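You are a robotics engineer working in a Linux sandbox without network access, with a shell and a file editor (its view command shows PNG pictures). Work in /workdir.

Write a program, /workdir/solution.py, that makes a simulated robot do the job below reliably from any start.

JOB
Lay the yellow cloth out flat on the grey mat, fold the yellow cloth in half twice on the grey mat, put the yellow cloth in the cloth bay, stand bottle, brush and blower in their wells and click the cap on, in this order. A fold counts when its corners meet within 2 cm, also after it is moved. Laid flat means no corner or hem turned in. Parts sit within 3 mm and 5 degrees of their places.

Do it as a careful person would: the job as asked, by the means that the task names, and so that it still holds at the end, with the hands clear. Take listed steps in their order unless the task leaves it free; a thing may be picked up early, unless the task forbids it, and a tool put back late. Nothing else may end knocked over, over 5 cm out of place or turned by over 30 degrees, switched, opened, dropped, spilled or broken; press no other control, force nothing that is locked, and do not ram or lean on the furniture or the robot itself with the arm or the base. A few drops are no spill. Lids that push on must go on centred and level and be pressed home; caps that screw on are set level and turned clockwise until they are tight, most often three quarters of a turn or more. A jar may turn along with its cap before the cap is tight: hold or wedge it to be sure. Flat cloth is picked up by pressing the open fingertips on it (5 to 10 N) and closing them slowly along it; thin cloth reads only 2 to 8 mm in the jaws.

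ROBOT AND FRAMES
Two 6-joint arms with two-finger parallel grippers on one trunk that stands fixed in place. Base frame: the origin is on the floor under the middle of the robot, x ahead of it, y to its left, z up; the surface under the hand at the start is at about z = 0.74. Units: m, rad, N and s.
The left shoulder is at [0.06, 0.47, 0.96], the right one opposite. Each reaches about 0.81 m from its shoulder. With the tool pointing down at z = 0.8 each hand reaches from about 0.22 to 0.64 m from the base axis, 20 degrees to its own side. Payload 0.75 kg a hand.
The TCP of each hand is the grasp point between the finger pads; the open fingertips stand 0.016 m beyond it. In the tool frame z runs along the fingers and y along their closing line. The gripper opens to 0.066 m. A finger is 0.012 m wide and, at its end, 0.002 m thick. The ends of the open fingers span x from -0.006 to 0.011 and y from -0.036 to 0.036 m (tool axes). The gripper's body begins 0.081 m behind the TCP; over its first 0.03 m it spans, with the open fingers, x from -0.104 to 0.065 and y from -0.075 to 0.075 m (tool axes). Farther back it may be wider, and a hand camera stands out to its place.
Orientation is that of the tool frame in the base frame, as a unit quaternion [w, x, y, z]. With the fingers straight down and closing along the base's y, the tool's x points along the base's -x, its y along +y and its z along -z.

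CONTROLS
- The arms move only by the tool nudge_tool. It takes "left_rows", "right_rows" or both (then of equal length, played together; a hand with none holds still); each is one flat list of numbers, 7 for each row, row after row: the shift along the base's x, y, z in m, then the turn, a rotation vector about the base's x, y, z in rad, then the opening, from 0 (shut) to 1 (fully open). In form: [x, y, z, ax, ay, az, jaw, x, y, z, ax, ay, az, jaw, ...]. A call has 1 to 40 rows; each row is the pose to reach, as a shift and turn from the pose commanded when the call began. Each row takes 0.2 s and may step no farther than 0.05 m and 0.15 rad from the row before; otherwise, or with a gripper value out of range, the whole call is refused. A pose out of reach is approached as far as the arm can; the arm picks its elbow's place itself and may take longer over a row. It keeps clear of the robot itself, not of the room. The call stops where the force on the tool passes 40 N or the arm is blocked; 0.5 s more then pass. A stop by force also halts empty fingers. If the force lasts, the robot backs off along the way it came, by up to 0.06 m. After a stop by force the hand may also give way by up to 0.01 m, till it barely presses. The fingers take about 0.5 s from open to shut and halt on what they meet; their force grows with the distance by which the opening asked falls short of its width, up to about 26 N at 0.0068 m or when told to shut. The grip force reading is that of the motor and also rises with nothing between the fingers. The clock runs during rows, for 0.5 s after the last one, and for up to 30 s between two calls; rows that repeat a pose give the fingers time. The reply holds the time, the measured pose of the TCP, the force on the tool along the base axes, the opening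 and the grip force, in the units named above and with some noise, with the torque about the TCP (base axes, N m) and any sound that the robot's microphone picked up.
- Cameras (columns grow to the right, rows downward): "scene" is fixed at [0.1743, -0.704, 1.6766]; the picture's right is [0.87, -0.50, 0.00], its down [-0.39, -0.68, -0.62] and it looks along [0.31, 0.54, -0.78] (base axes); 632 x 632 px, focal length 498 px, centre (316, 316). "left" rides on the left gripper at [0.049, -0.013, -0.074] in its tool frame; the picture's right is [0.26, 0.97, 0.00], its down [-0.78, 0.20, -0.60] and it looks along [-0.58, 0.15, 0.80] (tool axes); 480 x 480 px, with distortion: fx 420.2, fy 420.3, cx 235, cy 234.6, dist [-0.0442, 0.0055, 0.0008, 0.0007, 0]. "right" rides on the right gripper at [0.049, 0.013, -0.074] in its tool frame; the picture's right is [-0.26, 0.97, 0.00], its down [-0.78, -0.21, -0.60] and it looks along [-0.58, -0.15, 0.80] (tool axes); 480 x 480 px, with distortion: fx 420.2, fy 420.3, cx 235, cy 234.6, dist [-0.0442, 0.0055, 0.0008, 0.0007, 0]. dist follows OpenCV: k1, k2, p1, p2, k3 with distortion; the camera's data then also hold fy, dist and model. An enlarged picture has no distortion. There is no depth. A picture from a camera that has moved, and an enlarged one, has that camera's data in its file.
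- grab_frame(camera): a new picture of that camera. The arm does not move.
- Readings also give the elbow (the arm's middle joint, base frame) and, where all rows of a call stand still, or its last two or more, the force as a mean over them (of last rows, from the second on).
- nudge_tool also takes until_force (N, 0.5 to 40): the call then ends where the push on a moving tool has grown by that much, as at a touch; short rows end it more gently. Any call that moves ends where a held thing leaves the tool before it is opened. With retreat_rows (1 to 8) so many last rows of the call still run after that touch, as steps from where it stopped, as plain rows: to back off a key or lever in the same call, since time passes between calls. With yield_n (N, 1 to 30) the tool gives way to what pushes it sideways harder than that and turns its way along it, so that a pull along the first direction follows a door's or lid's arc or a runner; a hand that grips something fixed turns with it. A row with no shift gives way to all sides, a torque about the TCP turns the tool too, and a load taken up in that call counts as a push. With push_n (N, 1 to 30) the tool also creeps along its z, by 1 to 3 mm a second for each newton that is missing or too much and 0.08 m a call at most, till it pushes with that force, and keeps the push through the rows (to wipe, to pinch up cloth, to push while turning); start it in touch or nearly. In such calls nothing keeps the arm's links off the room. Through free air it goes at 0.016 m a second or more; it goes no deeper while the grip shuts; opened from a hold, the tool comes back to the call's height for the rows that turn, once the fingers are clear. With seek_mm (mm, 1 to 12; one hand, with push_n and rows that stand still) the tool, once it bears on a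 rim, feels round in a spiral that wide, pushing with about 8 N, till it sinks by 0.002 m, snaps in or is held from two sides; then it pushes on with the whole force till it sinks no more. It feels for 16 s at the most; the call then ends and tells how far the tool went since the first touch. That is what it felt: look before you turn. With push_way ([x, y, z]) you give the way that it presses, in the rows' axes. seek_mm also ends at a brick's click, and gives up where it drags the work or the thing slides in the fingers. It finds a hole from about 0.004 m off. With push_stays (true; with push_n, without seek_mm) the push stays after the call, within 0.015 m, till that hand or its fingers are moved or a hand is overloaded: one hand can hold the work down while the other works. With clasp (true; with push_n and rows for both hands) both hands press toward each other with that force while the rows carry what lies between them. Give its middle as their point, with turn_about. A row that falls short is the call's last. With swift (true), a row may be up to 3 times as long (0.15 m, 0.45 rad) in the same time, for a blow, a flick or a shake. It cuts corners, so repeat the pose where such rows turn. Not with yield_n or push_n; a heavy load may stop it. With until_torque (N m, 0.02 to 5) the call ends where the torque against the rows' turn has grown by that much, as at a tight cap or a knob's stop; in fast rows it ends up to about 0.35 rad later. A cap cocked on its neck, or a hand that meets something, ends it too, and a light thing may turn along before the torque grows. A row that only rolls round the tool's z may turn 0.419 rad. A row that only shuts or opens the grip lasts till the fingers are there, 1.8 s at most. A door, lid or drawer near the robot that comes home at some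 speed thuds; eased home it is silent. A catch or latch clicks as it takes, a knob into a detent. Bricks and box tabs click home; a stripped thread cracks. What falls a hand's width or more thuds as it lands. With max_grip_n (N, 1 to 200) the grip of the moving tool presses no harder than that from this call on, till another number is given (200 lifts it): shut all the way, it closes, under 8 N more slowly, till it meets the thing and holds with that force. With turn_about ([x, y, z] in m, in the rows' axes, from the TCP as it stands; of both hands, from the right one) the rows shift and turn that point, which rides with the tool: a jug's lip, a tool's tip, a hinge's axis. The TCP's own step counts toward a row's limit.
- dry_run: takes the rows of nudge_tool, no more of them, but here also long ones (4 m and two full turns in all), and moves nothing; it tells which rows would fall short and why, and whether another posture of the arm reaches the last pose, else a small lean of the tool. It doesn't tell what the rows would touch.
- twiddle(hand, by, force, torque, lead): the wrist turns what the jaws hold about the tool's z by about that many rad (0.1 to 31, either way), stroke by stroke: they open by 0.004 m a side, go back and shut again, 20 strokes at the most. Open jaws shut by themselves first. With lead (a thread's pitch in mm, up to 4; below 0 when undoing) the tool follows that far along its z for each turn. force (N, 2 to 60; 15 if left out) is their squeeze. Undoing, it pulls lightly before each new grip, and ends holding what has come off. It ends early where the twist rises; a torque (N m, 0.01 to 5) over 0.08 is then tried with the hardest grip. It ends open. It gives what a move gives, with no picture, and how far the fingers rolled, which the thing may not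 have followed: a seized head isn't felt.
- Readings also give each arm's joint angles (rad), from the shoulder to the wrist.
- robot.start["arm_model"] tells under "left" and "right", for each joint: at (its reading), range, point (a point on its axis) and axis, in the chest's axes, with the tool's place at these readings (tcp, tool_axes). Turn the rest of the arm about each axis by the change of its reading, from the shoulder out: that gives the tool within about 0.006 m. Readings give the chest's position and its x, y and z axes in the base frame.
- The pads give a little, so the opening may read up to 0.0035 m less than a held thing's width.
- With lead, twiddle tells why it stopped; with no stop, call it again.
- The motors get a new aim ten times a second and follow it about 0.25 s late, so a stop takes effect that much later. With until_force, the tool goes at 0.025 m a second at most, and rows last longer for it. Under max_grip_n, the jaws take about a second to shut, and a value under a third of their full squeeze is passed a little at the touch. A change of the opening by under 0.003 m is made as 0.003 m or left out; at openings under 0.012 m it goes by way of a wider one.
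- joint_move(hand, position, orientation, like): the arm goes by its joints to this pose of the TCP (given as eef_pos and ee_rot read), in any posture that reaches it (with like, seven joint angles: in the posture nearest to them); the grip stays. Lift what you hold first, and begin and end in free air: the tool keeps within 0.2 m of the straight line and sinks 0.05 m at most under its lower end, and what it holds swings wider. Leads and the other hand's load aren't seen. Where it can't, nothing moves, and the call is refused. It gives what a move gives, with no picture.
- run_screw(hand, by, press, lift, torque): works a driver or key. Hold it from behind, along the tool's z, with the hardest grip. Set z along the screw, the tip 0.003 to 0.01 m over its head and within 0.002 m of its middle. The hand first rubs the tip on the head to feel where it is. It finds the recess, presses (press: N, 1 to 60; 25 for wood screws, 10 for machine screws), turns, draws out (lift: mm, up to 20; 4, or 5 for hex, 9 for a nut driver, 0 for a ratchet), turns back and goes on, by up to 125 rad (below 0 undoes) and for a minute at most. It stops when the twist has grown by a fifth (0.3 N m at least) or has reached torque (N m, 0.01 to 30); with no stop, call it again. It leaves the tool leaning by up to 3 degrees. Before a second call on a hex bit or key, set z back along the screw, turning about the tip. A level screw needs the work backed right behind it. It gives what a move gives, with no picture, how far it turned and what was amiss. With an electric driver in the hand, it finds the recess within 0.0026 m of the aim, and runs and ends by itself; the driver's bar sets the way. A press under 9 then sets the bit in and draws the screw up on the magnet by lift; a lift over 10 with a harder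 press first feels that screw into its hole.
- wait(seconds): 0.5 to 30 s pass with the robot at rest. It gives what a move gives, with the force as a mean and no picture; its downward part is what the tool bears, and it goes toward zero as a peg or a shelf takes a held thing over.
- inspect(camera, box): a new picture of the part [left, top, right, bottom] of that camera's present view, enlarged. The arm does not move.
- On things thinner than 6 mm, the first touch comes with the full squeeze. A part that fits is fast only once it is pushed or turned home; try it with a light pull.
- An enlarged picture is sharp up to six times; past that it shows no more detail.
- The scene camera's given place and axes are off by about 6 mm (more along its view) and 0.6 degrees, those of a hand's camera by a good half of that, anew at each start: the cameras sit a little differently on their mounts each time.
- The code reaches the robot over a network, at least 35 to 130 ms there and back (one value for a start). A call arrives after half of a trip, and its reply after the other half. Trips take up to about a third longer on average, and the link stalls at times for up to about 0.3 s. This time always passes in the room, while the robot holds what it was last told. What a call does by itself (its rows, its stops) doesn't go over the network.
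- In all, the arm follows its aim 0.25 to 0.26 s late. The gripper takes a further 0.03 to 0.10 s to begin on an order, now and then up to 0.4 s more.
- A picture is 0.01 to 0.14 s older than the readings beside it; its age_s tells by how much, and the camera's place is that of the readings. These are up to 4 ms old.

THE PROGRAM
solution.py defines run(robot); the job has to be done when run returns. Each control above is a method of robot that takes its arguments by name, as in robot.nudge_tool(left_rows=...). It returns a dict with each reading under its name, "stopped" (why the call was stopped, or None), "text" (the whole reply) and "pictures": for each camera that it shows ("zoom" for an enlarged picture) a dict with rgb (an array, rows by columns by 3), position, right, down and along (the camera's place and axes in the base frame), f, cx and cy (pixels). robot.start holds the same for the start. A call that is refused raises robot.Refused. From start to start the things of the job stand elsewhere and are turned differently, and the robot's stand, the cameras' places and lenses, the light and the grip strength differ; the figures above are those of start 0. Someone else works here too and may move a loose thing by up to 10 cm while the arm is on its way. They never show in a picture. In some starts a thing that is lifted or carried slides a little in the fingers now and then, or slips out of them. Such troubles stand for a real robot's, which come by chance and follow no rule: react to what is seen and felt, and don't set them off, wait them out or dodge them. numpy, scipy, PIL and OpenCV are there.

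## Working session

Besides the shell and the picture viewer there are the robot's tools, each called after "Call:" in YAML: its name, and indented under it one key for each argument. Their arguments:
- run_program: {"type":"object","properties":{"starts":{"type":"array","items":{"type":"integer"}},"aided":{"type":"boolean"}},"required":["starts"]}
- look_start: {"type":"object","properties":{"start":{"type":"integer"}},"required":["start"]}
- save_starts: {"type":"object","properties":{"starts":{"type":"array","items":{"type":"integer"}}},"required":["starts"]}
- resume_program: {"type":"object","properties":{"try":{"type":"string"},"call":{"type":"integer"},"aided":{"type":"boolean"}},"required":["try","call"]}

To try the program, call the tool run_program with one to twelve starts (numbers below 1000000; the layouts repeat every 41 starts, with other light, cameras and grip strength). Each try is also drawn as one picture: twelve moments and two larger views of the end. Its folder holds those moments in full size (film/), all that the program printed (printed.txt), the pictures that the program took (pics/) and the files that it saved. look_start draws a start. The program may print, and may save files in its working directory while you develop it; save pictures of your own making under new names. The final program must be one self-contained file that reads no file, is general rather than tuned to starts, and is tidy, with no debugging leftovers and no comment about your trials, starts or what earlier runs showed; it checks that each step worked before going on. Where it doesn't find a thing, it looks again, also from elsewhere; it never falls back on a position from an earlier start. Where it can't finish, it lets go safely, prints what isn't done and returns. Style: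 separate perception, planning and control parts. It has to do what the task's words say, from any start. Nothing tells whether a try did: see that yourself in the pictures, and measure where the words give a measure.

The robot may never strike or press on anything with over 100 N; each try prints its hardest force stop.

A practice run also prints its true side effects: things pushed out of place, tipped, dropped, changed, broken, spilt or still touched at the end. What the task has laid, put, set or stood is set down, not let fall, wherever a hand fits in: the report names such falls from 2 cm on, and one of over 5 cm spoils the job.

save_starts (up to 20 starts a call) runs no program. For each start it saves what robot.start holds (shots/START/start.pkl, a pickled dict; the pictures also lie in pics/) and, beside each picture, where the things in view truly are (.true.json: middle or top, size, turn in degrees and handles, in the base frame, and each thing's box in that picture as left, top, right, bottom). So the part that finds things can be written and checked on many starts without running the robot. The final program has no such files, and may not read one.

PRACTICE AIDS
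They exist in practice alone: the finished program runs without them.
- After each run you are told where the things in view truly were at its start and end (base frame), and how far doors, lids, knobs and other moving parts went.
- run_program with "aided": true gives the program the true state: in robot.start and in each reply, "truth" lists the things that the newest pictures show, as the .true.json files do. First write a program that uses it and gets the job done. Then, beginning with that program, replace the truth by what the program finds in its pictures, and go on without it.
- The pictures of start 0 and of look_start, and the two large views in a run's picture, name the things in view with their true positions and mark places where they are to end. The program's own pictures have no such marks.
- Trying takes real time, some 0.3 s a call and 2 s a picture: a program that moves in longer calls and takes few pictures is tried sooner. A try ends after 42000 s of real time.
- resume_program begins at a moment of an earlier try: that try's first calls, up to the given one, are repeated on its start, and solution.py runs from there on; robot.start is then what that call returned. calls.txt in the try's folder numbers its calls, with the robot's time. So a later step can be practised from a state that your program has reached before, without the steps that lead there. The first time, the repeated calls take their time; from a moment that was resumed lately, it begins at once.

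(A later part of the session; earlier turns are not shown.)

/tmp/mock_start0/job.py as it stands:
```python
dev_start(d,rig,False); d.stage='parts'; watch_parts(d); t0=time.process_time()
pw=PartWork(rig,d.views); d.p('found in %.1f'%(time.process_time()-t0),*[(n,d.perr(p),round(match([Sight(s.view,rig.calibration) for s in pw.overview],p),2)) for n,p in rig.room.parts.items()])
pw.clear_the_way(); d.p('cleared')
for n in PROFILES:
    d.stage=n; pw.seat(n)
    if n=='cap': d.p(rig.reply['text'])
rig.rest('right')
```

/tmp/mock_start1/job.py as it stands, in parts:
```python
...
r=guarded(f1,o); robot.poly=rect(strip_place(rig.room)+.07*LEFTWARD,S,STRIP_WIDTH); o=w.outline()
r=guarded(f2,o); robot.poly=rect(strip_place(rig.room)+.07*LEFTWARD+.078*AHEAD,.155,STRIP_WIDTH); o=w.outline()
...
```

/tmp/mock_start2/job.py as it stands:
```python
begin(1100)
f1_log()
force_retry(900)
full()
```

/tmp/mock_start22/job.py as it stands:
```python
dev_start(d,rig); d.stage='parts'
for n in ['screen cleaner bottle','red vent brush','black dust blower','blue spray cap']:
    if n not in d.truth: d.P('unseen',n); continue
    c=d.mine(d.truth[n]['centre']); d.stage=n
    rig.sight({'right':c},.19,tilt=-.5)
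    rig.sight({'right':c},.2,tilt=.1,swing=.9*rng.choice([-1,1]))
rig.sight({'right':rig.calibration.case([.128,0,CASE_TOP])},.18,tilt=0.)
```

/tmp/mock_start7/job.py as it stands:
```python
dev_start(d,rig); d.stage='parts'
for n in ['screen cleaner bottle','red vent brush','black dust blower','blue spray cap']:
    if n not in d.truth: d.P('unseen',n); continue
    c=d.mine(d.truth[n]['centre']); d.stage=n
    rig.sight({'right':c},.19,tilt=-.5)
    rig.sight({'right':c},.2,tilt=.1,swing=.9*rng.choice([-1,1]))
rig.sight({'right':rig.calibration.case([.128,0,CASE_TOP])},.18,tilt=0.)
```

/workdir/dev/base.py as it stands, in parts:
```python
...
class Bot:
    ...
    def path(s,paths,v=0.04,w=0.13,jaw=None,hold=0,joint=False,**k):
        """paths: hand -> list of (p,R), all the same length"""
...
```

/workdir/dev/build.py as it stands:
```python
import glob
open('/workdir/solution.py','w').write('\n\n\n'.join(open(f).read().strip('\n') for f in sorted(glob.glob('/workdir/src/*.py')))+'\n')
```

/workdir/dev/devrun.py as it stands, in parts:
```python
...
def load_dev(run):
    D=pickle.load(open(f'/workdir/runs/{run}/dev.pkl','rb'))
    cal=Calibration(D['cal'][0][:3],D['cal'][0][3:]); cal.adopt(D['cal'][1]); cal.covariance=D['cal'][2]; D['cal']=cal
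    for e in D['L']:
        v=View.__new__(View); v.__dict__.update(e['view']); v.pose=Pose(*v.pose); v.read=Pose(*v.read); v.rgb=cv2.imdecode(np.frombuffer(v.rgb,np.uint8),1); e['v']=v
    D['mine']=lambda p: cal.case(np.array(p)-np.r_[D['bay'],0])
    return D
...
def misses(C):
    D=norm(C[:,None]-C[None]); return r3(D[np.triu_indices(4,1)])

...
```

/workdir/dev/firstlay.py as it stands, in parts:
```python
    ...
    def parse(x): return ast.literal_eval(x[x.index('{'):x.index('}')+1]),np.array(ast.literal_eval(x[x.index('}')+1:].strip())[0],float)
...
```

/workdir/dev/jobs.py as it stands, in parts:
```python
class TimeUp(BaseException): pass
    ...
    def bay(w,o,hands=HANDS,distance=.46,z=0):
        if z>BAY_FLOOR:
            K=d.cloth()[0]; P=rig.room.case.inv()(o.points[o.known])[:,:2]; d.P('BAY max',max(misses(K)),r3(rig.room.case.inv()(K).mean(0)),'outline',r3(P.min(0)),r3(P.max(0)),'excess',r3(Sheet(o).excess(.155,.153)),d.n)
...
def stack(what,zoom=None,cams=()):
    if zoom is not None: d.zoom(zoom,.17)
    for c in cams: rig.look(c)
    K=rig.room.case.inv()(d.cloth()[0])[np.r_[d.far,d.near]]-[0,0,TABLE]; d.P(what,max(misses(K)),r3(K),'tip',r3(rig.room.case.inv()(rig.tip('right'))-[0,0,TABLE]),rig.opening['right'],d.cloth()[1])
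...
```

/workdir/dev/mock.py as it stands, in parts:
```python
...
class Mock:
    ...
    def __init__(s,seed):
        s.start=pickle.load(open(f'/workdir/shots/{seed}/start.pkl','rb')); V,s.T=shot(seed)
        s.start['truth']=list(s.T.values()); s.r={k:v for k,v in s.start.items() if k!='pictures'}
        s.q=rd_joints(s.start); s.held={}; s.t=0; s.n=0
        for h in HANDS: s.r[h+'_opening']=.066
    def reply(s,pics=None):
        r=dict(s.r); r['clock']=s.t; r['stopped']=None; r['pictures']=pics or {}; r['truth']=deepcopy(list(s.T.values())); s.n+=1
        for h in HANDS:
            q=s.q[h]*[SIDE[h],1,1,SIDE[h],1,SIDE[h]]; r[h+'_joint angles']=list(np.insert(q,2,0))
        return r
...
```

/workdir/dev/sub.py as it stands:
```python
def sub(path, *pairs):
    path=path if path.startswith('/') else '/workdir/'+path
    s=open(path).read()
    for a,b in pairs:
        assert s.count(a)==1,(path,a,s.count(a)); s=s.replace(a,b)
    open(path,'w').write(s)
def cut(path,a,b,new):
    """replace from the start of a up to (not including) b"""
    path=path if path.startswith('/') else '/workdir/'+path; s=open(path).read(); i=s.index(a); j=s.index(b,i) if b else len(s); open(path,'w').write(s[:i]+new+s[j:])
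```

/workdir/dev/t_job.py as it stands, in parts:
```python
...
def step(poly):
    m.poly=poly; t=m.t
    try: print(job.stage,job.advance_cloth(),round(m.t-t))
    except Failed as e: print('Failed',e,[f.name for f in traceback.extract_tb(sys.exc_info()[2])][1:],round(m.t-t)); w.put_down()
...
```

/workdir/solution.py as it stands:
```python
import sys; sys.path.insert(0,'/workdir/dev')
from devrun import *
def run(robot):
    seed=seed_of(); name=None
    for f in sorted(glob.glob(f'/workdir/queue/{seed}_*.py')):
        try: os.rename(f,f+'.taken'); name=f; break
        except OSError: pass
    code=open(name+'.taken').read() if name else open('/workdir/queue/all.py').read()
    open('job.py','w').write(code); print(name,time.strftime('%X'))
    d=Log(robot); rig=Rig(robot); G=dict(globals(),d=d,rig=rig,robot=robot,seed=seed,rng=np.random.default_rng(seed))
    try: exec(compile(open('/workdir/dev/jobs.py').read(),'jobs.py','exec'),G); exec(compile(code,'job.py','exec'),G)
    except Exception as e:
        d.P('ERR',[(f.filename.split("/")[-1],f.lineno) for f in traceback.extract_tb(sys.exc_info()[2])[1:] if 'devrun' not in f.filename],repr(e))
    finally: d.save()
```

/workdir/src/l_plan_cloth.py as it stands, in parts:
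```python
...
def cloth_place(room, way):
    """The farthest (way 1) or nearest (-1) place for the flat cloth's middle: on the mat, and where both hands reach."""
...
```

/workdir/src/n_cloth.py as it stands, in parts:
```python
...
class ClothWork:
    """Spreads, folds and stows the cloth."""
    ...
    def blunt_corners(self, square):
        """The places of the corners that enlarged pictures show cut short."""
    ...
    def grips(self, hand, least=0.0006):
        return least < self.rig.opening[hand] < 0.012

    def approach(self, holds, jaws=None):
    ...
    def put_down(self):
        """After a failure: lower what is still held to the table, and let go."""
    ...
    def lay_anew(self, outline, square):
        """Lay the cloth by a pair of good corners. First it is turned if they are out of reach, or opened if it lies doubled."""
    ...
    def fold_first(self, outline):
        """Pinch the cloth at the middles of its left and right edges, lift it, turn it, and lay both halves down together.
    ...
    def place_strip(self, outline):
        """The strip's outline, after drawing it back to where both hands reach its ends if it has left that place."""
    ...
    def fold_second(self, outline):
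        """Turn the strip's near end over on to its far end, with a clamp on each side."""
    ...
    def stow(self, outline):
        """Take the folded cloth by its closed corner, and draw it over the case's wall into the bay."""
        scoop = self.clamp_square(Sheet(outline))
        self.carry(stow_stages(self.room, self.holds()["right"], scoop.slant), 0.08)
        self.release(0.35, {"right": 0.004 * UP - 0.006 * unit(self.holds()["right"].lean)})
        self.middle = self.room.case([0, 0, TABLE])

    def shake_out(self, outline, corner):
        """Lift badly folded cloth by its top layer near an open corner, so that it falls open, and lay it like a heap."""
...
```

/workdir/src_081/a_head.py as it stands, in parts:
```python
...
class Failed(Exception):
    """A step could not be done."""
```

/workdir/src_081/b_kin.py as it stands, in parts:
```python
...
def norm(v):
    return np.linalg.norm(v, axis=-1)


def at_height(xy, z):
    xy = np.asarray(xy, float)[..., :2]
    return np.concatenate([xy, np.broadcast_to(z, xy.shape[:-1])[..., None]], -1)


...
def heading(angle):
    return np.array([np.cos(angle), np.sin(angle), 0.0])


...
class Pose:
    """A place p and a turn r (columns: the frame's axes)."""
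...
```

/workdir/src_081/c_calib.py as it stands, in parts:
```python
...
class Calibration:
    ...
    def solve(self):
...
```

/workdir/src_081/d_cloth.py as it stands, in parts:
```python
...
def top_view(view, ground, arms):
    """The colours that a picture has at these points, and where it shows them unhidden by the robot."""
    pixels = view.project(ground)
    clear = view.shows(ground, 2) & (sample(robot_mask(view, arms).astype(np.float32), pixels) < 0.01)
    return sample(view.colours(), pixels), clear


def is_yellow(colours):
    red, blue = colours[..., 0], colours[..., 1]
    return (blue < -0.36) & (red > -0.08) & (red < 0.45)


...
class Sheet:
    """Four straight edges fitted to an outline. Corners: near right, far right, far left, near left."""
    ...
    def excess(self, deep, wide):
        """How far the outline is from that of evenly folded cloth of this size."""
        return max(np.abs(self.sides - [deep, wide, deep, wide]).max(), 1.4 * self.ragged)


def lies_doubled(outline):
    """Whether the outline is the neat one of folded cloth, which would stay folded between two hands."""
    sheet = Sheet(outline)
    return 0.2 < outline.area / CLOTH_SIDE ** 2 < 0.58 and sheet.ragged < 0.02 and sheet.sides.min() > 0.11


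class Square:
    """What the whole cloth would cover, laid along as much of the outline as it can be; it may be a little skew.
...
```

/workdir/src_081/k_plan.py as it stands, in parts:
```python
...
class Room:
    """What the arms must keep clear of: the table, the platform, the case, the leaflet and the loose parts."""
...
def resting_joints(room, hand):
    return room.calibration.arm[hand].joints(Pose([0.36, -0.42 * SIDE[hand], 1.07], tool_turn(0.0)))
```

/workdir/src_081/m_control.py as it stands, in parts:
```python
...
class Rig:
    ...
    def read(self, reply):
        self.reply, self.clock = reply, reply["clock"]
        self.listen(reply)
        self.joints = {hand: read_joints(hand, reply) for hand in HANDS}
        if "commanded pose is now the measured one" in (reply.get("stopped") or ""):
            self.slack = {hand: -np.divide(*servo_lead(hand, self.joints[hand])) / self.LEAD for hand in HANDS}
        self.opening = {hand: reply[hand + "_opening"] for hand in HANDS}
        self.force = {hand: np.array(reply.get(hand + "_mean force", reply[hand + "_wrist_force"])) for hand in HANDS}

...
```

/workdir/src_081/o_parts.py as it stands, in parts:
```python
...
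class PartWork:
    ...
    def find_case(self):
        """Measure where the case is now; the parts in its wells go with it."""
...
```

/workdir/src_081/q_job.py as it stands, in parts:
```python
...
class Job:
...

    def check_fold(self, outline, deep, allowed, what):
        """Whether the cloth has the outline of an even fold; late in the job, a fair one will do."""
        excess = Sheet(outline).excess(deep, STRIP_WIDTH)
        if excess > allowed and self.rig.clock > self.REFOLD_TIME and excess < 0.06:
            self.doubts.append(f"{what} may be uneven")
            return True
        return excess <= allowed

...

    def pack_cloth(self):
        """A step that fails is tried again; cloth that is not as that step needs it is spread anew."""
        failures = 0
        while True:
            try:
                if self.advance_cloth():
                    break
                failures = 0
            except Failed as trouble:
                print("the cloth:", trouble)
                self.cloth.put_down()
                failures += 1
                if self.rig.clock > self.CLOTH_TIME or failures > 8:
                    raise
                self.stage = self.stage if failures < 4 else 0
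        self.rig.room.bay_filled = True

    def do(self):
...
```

```bash
cd /workdir/dev; python - <<'E'
from sub import *
sub('src/d_cloth.py',('''def lies_doubled(outline):''','''def inner_edge(light, cloth, steps):
    """Offset and slope of the innermost edge across the rows of a top view: the outline, or a line of shade on the cloth."""
    contrast = ndimage.gaussian_filter1d(light, 1.2, 0, order=1) - ndimage.gaussian_filter1d(light, 3.5, 0, order=1)
    columns = np.flatnonzero((steps > 0.012) & (steps < 0.08))
    slopes, offsets = np.arange(-0.2, 0.21, 0.02), steps[steps < 0.07]
    rows = (offsets[None, :, None] + slopes[:, None, None] * steps[columns] - steps[0]) / (steps[1] - steps[0])
    strength = np.abs(ndimage.map_coordinates(contrast, [rows, np.broadcast_to(columns, rows.shape)], order=1, mode="nearest").mean(2))
    peaks = np.argwhere((strength == ndimage.maximum_filter(strength, (21, 15))) & (strength > 0.012))
    rim = np.polyfit(steps[columns], steps[cloth.argmax(0)[columns]], 1)[::-1]
    return max([(offsets[j], slopes[i]) for i, j in peaks] + [rim], key=lambda line: line[0] + 0.02 * line[1])


def corner_spread(view, sheet, z, arms):
    """How far apart the corners of twice folded cloth lie: the tips of its outline, and where the top layer's edges meet."""
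    steps = np.arange(-0.035, 0.11, 0.0007)
    insets = np.stack(np.meshgrid(steps, steps, indexing="ij"), -1)
    colours, clear = top_view(view, at_height(sheet.corners[2] - insets @ [sheet.ahead, sheet.across], z), arms)
    cloth = ndimage.binary_opening(is_yellow(colours) & clear, iterations=2)
    inner = ndimage.binary_erosion(cloth, iterations=4, border_value=1)
    if not inner.any():
        return np.inf
    light = colours[..., 2][tuple(ndimage.distance_transform_edt(~inner, return_indices=True)[1])]
    far, left = inner_edge(light, cloth, steps), inner_edge(light.T, cloth.T, steps)
    tips = np.array([insets[cloth][(insets[cloth] @ heading(angle)[:2]).argmin()] for angle in (0.35, 0.78, 1.22)]
                    + [np.linalg.solve([[1, -far[1]], [-left[1], 1]], [far[0], left[0]])])
    return norm(tips[:, None] - tips).max()


def lies_doubled(outline):'''))
sub('src/m_control.py',('''        self.force = {hand:''','''        self.squeeze = {hand: reply[hand + "_grasp_force"] for hand in HANDS}
        self.force = {hand:'''))
sub('src/n_cloth.py',('''        return least < self.rig.opening[hand] < 0.012
''','''        """Whether there is cloth in the jaws. Empty ones may have halted just short of shut, without squeezing."""
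        opening = self.rig.opening[hand]
        return least < opening < 0.012 and (opening > FIRM_PINCH or self.rig.squeeze[hand] > 0.15)
'''))
cut('src/q_job.py','    def check_fold(','    def pack_cloth(','''    def check_fold(self, what, outline, open_corner, unevenness, allowed):
        """Cloth that is not folded evenly is shaken out, to be folded anew; late in the job, a fair fold will do."""
        print(f"{self.rig.clock:.0f} s: {what} looks {1000 * unevenness:.0f} mm from even")
        if unevenness <= allowed:
            return
        if self.rig.clock < self.REFOLD_TIME or unevenness > 0.06:
            self.stage = 0
            self.cloth.shake_out(outline, open_corner)
            raise Failed(f"{what} was uneven")
        self.doubts.append(f"{what} may be uneven")

    def check_bay(self):
        """Drawing the cloth into the bay has smoothed it, so that a picture now tells more of its corners."""
        cloth, case = self.cloth, self.rig.room.case
        outline = cloth.outline(["right"], 0.3, BAY_FLOOR + 0.004)
        sheet, unevenness = Sheet(outline), np.inf
        if np.abs(case.inv()(outline.points[outline.known])[:, :2]).max() < BAY_HALF + 0.01:
            spread = corner_spread(cloth.views[0], sheet, BAY_FLOOR + 0.008, self.rig.calibration.arm)
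            unevenness = max(sheet.excess(STRIP_WIDTH + 0.002, STRIP_WIDTH), spread - 0.0013)
        self.check_fold("the cloth in the bay", outline, 2, unevenness, min(0.0145 + 0.001 * cloth.shakes, 0.018))

    def advance_cloth(self):
        """The cloth's next step. Gives whether it is seen folded in the bay."""
        cloth = self.cloth
        if self.stage == 0:
            self.doubts = []
            cloth.fold_first(cloth.spread(self.CLOTH_TIME))
        elif self.stage == 1:
            outline = cloth.outline(distance=0.38)
            self.check_fold("the first fold", outline, 3, Sheet(outline).excess(CLOTH_SIDE - 0.003, STRIP_WIDTH), 0.028)
            cloth.fold_second(cloth.place_strip(outline))
        elif self.stage == 2:
            self.parts.find_case()
            outline = cloth.outline(distance=0.3)
            self.check_fold("the second fold", outline, 2, Sheet(outline).excess(STRIP_WIDTH + 0.002, STRIP_WIDTH), 0.035)
            cloth.stow(outline)
        else:
            self.parts.find_case()
            self.check_bay()
            return True
        self.stage += 1
        return False

''')
sub('dev/mock.py',("for h in HANDS: s.r[h+'_opening']=.066","for h in HANDS: s.r[h+'_opening']=.066; s.r[h+'_grasp_force']=20."))
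E
cat > t_bay3.py <<'E'
from folddata import *
S=pickle.load(open('/tmp/folds.pkl','rb'))
out=[]
for s in sorted([s for s in S if s['stage']==3],key=lambda s:max(misses(s['C']))):
    sh=s['sh']; t=time.time(); m=corner_spread(s['V'][0],sh,BAY_FLOOR+.008,s['cal'].arm)
    u=max(sh.excess(.155,.153),m-.0013)
    out.append('%d:%.0f%s'%(max(misses(s['C'])),1000*u,'*' if u>.0145 else ''))
print(' '.join(out), '%.2fs'%(time.time()-t))
E
python t_bay3.py; cd ..; python dev/build.py; wc -l solution.py; grep -n "room.case =\|room.case=" src/*.py; cat src/p_survey.py | head -60; cat dev/mock.py | tail -25 | cut -c1-220
```

```text
9:6 9:7 9:5 10:6 11:8 11:7 12:6 12:13 13:15* 15:11 15:18* 15:11 15:9 15:6 16:7 16:6 17:7 17:12 17:17* 19:7 20:19* 21:10 21:22* 23:17* 23:17* 24:15* 28:24* 29:17* 30:30* 30:8 30:30* 33:32* 35:18* 39:29* 39:34* 49:47* 61:60* 0.07s
3414 solution.py
# ======================================================================================================
# Control: the first look round
# ======================================================================================================
# Looks as (x, y of the target, distance, swing, tilt, roll): the right hand's in the case's frame, the left's in the mat's.
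SURVEY = [{"right": (-0.13, 0.0, 0.42, 0.0, -0.35, 0.0), "left": (0.0, 0.12, 0.42, 0.0, -0.3, 0.0)},
          {"right": (-0.12, -0.13, 0.38, -0.8, -0.15, 0.0)},
          {"right": (-0.12, 0.13, 0.38, 0.7, -0.15, 0.0), "left": (0.0, 0.1, 0.33, 0.5, 0.2, -0.5)},
          {"right": (0.05, 0.0, 0.3, -0.7, 0.0, -0.3), "left": (-0.05, 0.1, 0.3, -0.5, 0.1, 0.6)},
          {"right": (0.0, 0.3, 0.3, 0.3, 0.2, -0.6), "left": (0.0, 0.2, 0.4, -0.2, -0.2, -0.3)}]


def survey(rig):
    """Find the mat, the case and the leaflet, and calibrate both arms. Gives the pictures taken."""
    views = [rig.view(camera, picture) for camera, picture in rig.robot.start["pictures"].items()]
    arms = {hand: rig.arm(hand) for hand in HANDS}
    places = find_fixtures(views, arms)
    for hand in HANDS:
        if rig.joints[hand][2] < 0.4:
            rig.bend(hand)
    for facing in (0.0, 0.6, -0.6):
        if places is None:
            rig.follow({hand: joint_path(rig.joints[hand], arms[hand].joints(Pose([0.36, -0.3 * SIDE[hand], 1.1], tool_turn(facing))))
                        for hand in HANDS}, hold=1)
            views += [rig.look(camera) for camera in ("scene",) + HANDS]
            places = find_fixtures(views, arms)
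    if places is None:
        raise Failed("the mat and the case are not to be seen")
    calibration = rig.calibration = Calibration(*places)
    room = rig.room = Room(calibration)
    for view in sorted(views, key=lambda view: view.camera != "scene"):
        if view.camera in HANDS:
            calibration.add_fingers(view)
        calibration.add(view)
    frames = {"right": "case", "left": "mat"}
    for looks in SURVEY:
        goals = {}
        for hand, (x, y, distance, *how) in looks.items():
            target = calibration.fixtures[frames[hand]]([x, y, TABLE])
            goal = plan_view(room, hand, target, distance, {**rig.joints, **goals} if goals else None, *how)
            goals.update({} if goal is None else {hand: goal})
        views += rig.look_from(goals)
    leaflet = find_leaflet(views, calibration)
    if leaflet is not None:
        room.leaflet, room.leaflet_half = leaflet, LEAFLET_HALF + 0.02
    for x, roll in ((0.33, 0.0), (0.5, 2.7)):  # the postures of the second fold
        holds = {hand: Hold([x, -0.07 - 0.13 * SIDE[hand], 0.93], -SIDE[hand] * roll, 0.75 * SIDE[hand] * LEFTWARD) for hand in HANDS}
        goals = {hand: room.admits(hand, hold.pose, JAW_SPAN, 0.03) for hand, hold in holds.items()}
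        views += rig.look_from({hand: goal for hand, goal in goals.items() if goal is not None})
    for view in views:
        view.pose = calibration.camera_pose(view)
    calibration.grey = mat_grey(views, calibration)
    return views
            if rows[-1,6]<.02 and h not in s.held: s.held[h]=int(norm(np.array(C)-tip).argmin())
            if rows[-1,6]>.1: s.held.pop(h,None)
            if h in s.held: C[s.held[h]]=list(tip)
            s.r[h+'_opening']=max(.066*rows[-1,6],.003)
        s.t+=n*.2+.5
        return s.reply()
    def wait(s,seconds): s.t+=seconds; return s.reply()
    def grab_frame(s,camera):
        p=dict(s.start['pictures'][camera]); 
        if camera!='scene':
            P=forward(camera,s.q[camera])@CAMERA_MOUNT[camera]; p.update(position=P.p,right=P.r[:,0],down=P.r[:,1],along=P.r[:,2],rgb=p['rgb']*0+90)
            v=View(camera,p,s.q,None)
            if getattr(s,"rig",None): v.pose=s.rig.calibration.camera_pose(v)
            img=np.ascontiguousarray(p['rgb']); C=np.array(s.poly if getattr(s,'poly',None) is not None else s.T['yellow cloth']['own_corners']); C=at_height(C,TABLE); C=C[np.argsort([bearing(c-C.mean(0)) for c in C])]
            pts=np.vstack([np.linspace(a,b,12) for a,b in zip(C,np.roll(C,-1,0))]); fill(img,v.project(pts),(200,170,30)); p['rgb']=img
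        return s.reply({camera:p})
    def inspect(s,camera,box): return Mock.grab_frame(s,camera)
if __name__=='__main__':
    import traceback
    for seed in sys.argv[1].split(','):
        d=f'/tmp/mock_start{seed}'; os.makedirs(d,exist_ok=True); os.chdir(d); m=Mock(int(seed)); os.environ['MOCK']='1'
        print('== start',seed)
        try: runpy.run_path(sys.argv[2] if len(sys.argv)>2 else '/workdir/solution.py')['run'](m)
        except Exception: print([(f.filename.split("/")[-1],f.lineno) for f in traceback.extract_tb(sys.exc_info()[2])[1:]],repr(sys.exc_info()[1]))
        print('sim',round(m.t),'calls',m.n)
```

```bash
cd /workdir; cat dev/t_job.py | cut -c1-200; (timeout 100 python dev/mock.py 2 /workdir/solution.py 2>&1 | tail -8 | cut -c1-200) & (cd dev; timeout 100 python t_job.py 080_start314 2>&1 | tail -12 | cut -c1-200); wait; python - <<'E'
import glob,os,re
for run in ('080','081','079'):
    o=[]
    for d in sorted(glob.glob(f'/workdir/runs/{run}_start*')):
        try:
            L=[l for l in open(d+'/log.txt') if l.startswith('[')]; t=int(L[-1][1:].split()[0])
            P=sorted(glob.glob(d+'/pics/*.png'),key=os.path.getmtime)
            o.append('%d:%.1f'%(t,(os.path.getmtime(d+'/dev.pkl')-os.path.getmtime(d+'/job.py'))/t))
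        except Exception as e: o.append('?')
    print(run,' '.join(o))
E
```

```text
"""the job from the strip on, on the kinematic stand-in"""
import sys; sys.path.insert(0,'/workdir/dev')
from devrun import *
from mock import Mock
run=sys.argv[1]; D=load_dev(run); m=Mock(int(run.split('start')[1])%41); job=Job(m); rig=m.rig=job.rig
rig.calibration=D['cal']; room=rig.room=Room(D['cal']); room.leaflet,room.leaflet_half=Pose(*D['leaflet']),LEAFLET_HALF+.02; room.pushed_case=room.case
m.q={h:resting_joints(room,h) for h in HANDS}; rig.read(m.reply())
class P: find_case=lambda s:None
job.parts=P(); w=job.cloth=ClothWork(rig)
box=lambda c,a,b:np.array([[-a,-b,0],[a,-b,0],[a,b,0],[-a,b,0]])/2+c
c=strip_place(room); w.middle=c
def step(poly):
    m.poly=poly; t=m.t
    try: print(job.stage,job.advance_cloth(),round(m.t-t))
    except Failed as e: print('Failed',e,[f.name for f in traceback.extract_tb(sys.exc_info()[2])][1:],round(m.t-t)); w.put_down()
def spread_test():
    m.poly=box(cloth_place(room,-1),.315,.315); m.poly[0]+=[.01,.01,0]; w.middle=m.poly.mean(0); o=w.outline(); q=Square(o); print(r3(q.lack[::16])); w.tried=Tidying()
    for k in range(2): w.draw_over(o,q,[0]); print('way',w.tried.way,r3(w.middle-q.pose.p))
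    print(w.tidy(o,q))
spread_test()
step(box(cloth_place(room,-1),.315,.315)) if 0 else None
Job.CLOTH_TIME=0; job.stage=1; w.middle=c; step(box(c+[0,.07,0],.312,.153)); job.stage=2; step(box(c+[.078,.07,0],.155,.153)); job.stage=3; step(box(room.case([0,0,TABLE]),.155,.153)); step(box(room.c
[9, 6, 2, 6]
way 1 [26, -2, 0]
way 1 [26, -2, 0]
False
52 s: the first fold looks 3 mm from even
1 False 54
108 s: the second fold looks 3 mm from even
2 False 62
166 s: the cloth in the bay looks 10 mm from even
3 True 4
169 s: the cloth in the bay looks 13 mm from even
3 True 3
the cloth: the cloth is not to be seen
the cloth: the cloth is not to be seen
the cloth: the cloth is not to be seen
the cloth: the cloth is not to be seen
the cloth: the cloth is not to be seen
Stopped: Failed('the cloth is not to be seen')
Not done: lay the cloth flat, fold it twice and put it in the bay, stand the bottle in its well, stand the brush in its well, stand the blower in its well, click the cap on
sim 1074 calls 691
080 369:7.5 377:8.0 420:8.4 400:10.1 418:8.4 352:8.3 467:7.0 376:7.7 443:8.0 417:10.0 386:7.6 397:9.8
081 637:10.6 611:11.7 677:10.0 683:10.0 711:9.3 506:9.2 684:9.9 662:10.3 617:12.5 672:10.0 649:10.7 611:12.3
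079 441:10.4 376:9.3 444:9.2 447:8.0 434:10.7 386:8.8 464:8.0 451:9.4 397:8.4 431:10.8 485:8.2 359:9.3
```

```bash
cd /workdir/dev; cat > t_new.py <<'E'
import sys; sys.path.insert(0,'/workdir/dev')
from devrun import *
from mock import Mock
run=sys.argv[1]; D=load_dev(run); m=Mock(int(run.split('start')[1])%41); job=Job(m); rig=m.rig=job.rig
rig.calibration=D['cal']; room=rig.room=Room(D['cal']); room.leaflet,room.leaflet_half=Pose(*D['leaflet']),LEAFLET_HALF+.02; room.pushed_case=room.case
m.q={h:resting_joints(room,h) for h in HANDS}; rig.read(m.reply())
class P: find_case=lambda s:None
job.parts=P(); w=job.cloth=ClothWork(rig)
box=lambda c,a,b:np.array([[-a,-b,0],[a,-b,0],[a,b,0],[-a,b,0]])/2+c
def T(name,f):
    t=m.t
    try: r=f(); print(name,r,round(m.t-t),'turned',w.turned,'ahead',w.laid_ahead,'opp',w.opposite)
    except Failed as e: print(name,'Failed',e,[f.name for f in traceback.extract_tb(sys.exc_info()[2])][2:],round(m.t-t)); w.put_down()
m.poly=box(cloth_place(room,-1),.315,.315); w.middle=m.poly.mean(0)
def lay():
    w.middle=m.poly.mean(0); o=w.outline(); w.lay_anew(o,Square(o))
def tidy():
    w.middle=m.poly.mean(0); o=w.outline(); q=Square(o); print(w.blunt_corners(q)); return w.tidy(o,q)
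T('lay',lay); T('tidy',tidy); T('tidy',tidy)
m.poly=box(room.case([0,0,TABLE]),.155,.185); w.middle=m.poly.mean(0); job.stage=3; T('bay',job.advance_cloth)
E
(timeout 60 python t_new.py 081_start333 2>&1 | tail -8 | cut -c1-200) & (timeout 60 python t_new.py 081_start342 2>&1 | tail -8 | cut -c1-200); wait; grep -n "def dev_start" -A14 devrun.py | cut -c1-200; grep -n "def clear_the_way" -A22 ../src/o_parts.py | cut -c1-180
```

```text
lay None 25 turned True ahead True opp False
[]
tidy False 28 turned False ahead False opp False
[]
tidy True 4 turned False ahead False opp False
64 s: the cloth in the bay looks 33 mm from even
bay Failed no second corner is in reach ['check_bay', 'check_fold', 'shake_out', 'spread_once', 'take_from_heap'] 38
lay None 26 turned True ahead True opp False
[]
tidy False 28 turned False ahead False opp False
[]
tidy True 4 turned False ahead False opp False
64 s: the cloth in the bay looks 26 mm from even
bay Failed no second corner is in reach ['check_bay', 'check_fold', 'shake_out', 'spread_once', 'take_from_heap'] 39
63:def dev_start(d,rig,parts=True):
64-    d.rig=rig; d.bay=np.array(d.truth['cloth bay']['top'][:2]); d.views=views=survey(rig); cal=rig.calibration
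65-    d.scene=[v for v in views if v.camera=='scene'][0]; lf=rig.room.leaflet
66-    d.p('doubt',[round(cal.doubt(h,cal.mat([0,.1*-SIDE[h],.78]))*1000,1) for h in HANDS],len(views),len(cal.sightings),'leaflet',r3(cal.mat.inv()(lf.p)),round(np.degrees(bearing(lf.r[:,0]))))
67-    if parts: true_parts(d)
68-def true_shape(C):
69-    """side lengths, skew in degrees, heights"""
70-    K=C[np.argsort([bearing(c-C.mean(0)) for c in C])]; D=norm((K[:2]-K[2:])[:,:2])
71-    return 'sides',r3(norm((K-np.roll(K,-1,0))[:,:2])),'skew %.1f'%np.degrees((D[0]-D[1])/CLOTH_SIDE/2**.5),'z',r3(K[:,2]-TABLE),'at',r3(C.mean(0)[:2])
72-def watch_cloth(d):
73-    def state(): C,o=d.cloth(); return r3(C),o
74-    def held(w): 
75-        C=d.cloth()[0]; return {h[0]:(int(norm(C-w.rig.tip(h)).argmin()),r3(norm(C-w.rig.tip(h)).min()),r3(w.rig.tip(h)),w.rig.opening[h]) for h in w.held}
76-    d.held=held
77-    def after_outline(w,o,*a,**k):
193:    def clear_the_way(self):
194-        for name in PROFILES:
195-            for _ in range(5):
196-                try:
197-                    if not in_the_way(self.room, self.room.parts.get(name) or self.search(name)):
198-                        break
199-                    part = self.examine(name)
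200-                    if in_the_way(self.room, part):
201-                        self.park(part)
202-                except Failed as trouble:
203-                    print("clearing the way:", trouble)
204-
205-    def press_cap(self, turn, push):
206-        """Press on the cap with the shut fingertips. Gives whether it was heard to snap home."""
207-        rig, top = self.rig, seat_of(self.room, "cap").pose([0, 0, PROFILES["cap"][-1][0]])
208-        pose = Pose(top - turn @ TIP, turn)
209-        if rig.tool("right").gap(pose)[0] > 0.05:
210-            self.go_over(pose.shifted(0.04 * UP), jaws={"right": 0.0})
211-        else:
212-            rig.glide({"right": [pose.shifted(0.03 * UP)]}, 0.08)
213-        rig.glide({"right": [pose.shifted(0.02 * UP)]}, 0.04, jaws={"right": 0.0}, hold=2)
214-        rig.settle({"right": pose.shifted(0.012 * UP)}, 0.001, 3)
215-        rig.glide({"right": [pose.shifted(0.001 * UP)]}, 0.02)
```

```bash
cd /workdir; python dev/build.py; cp -r src src_082; python -c "import ast;ast.parse(open('solution.py').read())"; grep -n "open(\|pickle\|import os\|truth" solution.py; grep -n "_TIME = " solution.py
```

```text
3317:    CLOTH_TIME = 1500  # s; after that the cloth is given up
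3318:    REFOLD_TIME = 1000  # s; after that a doubtful fold is let stand
```

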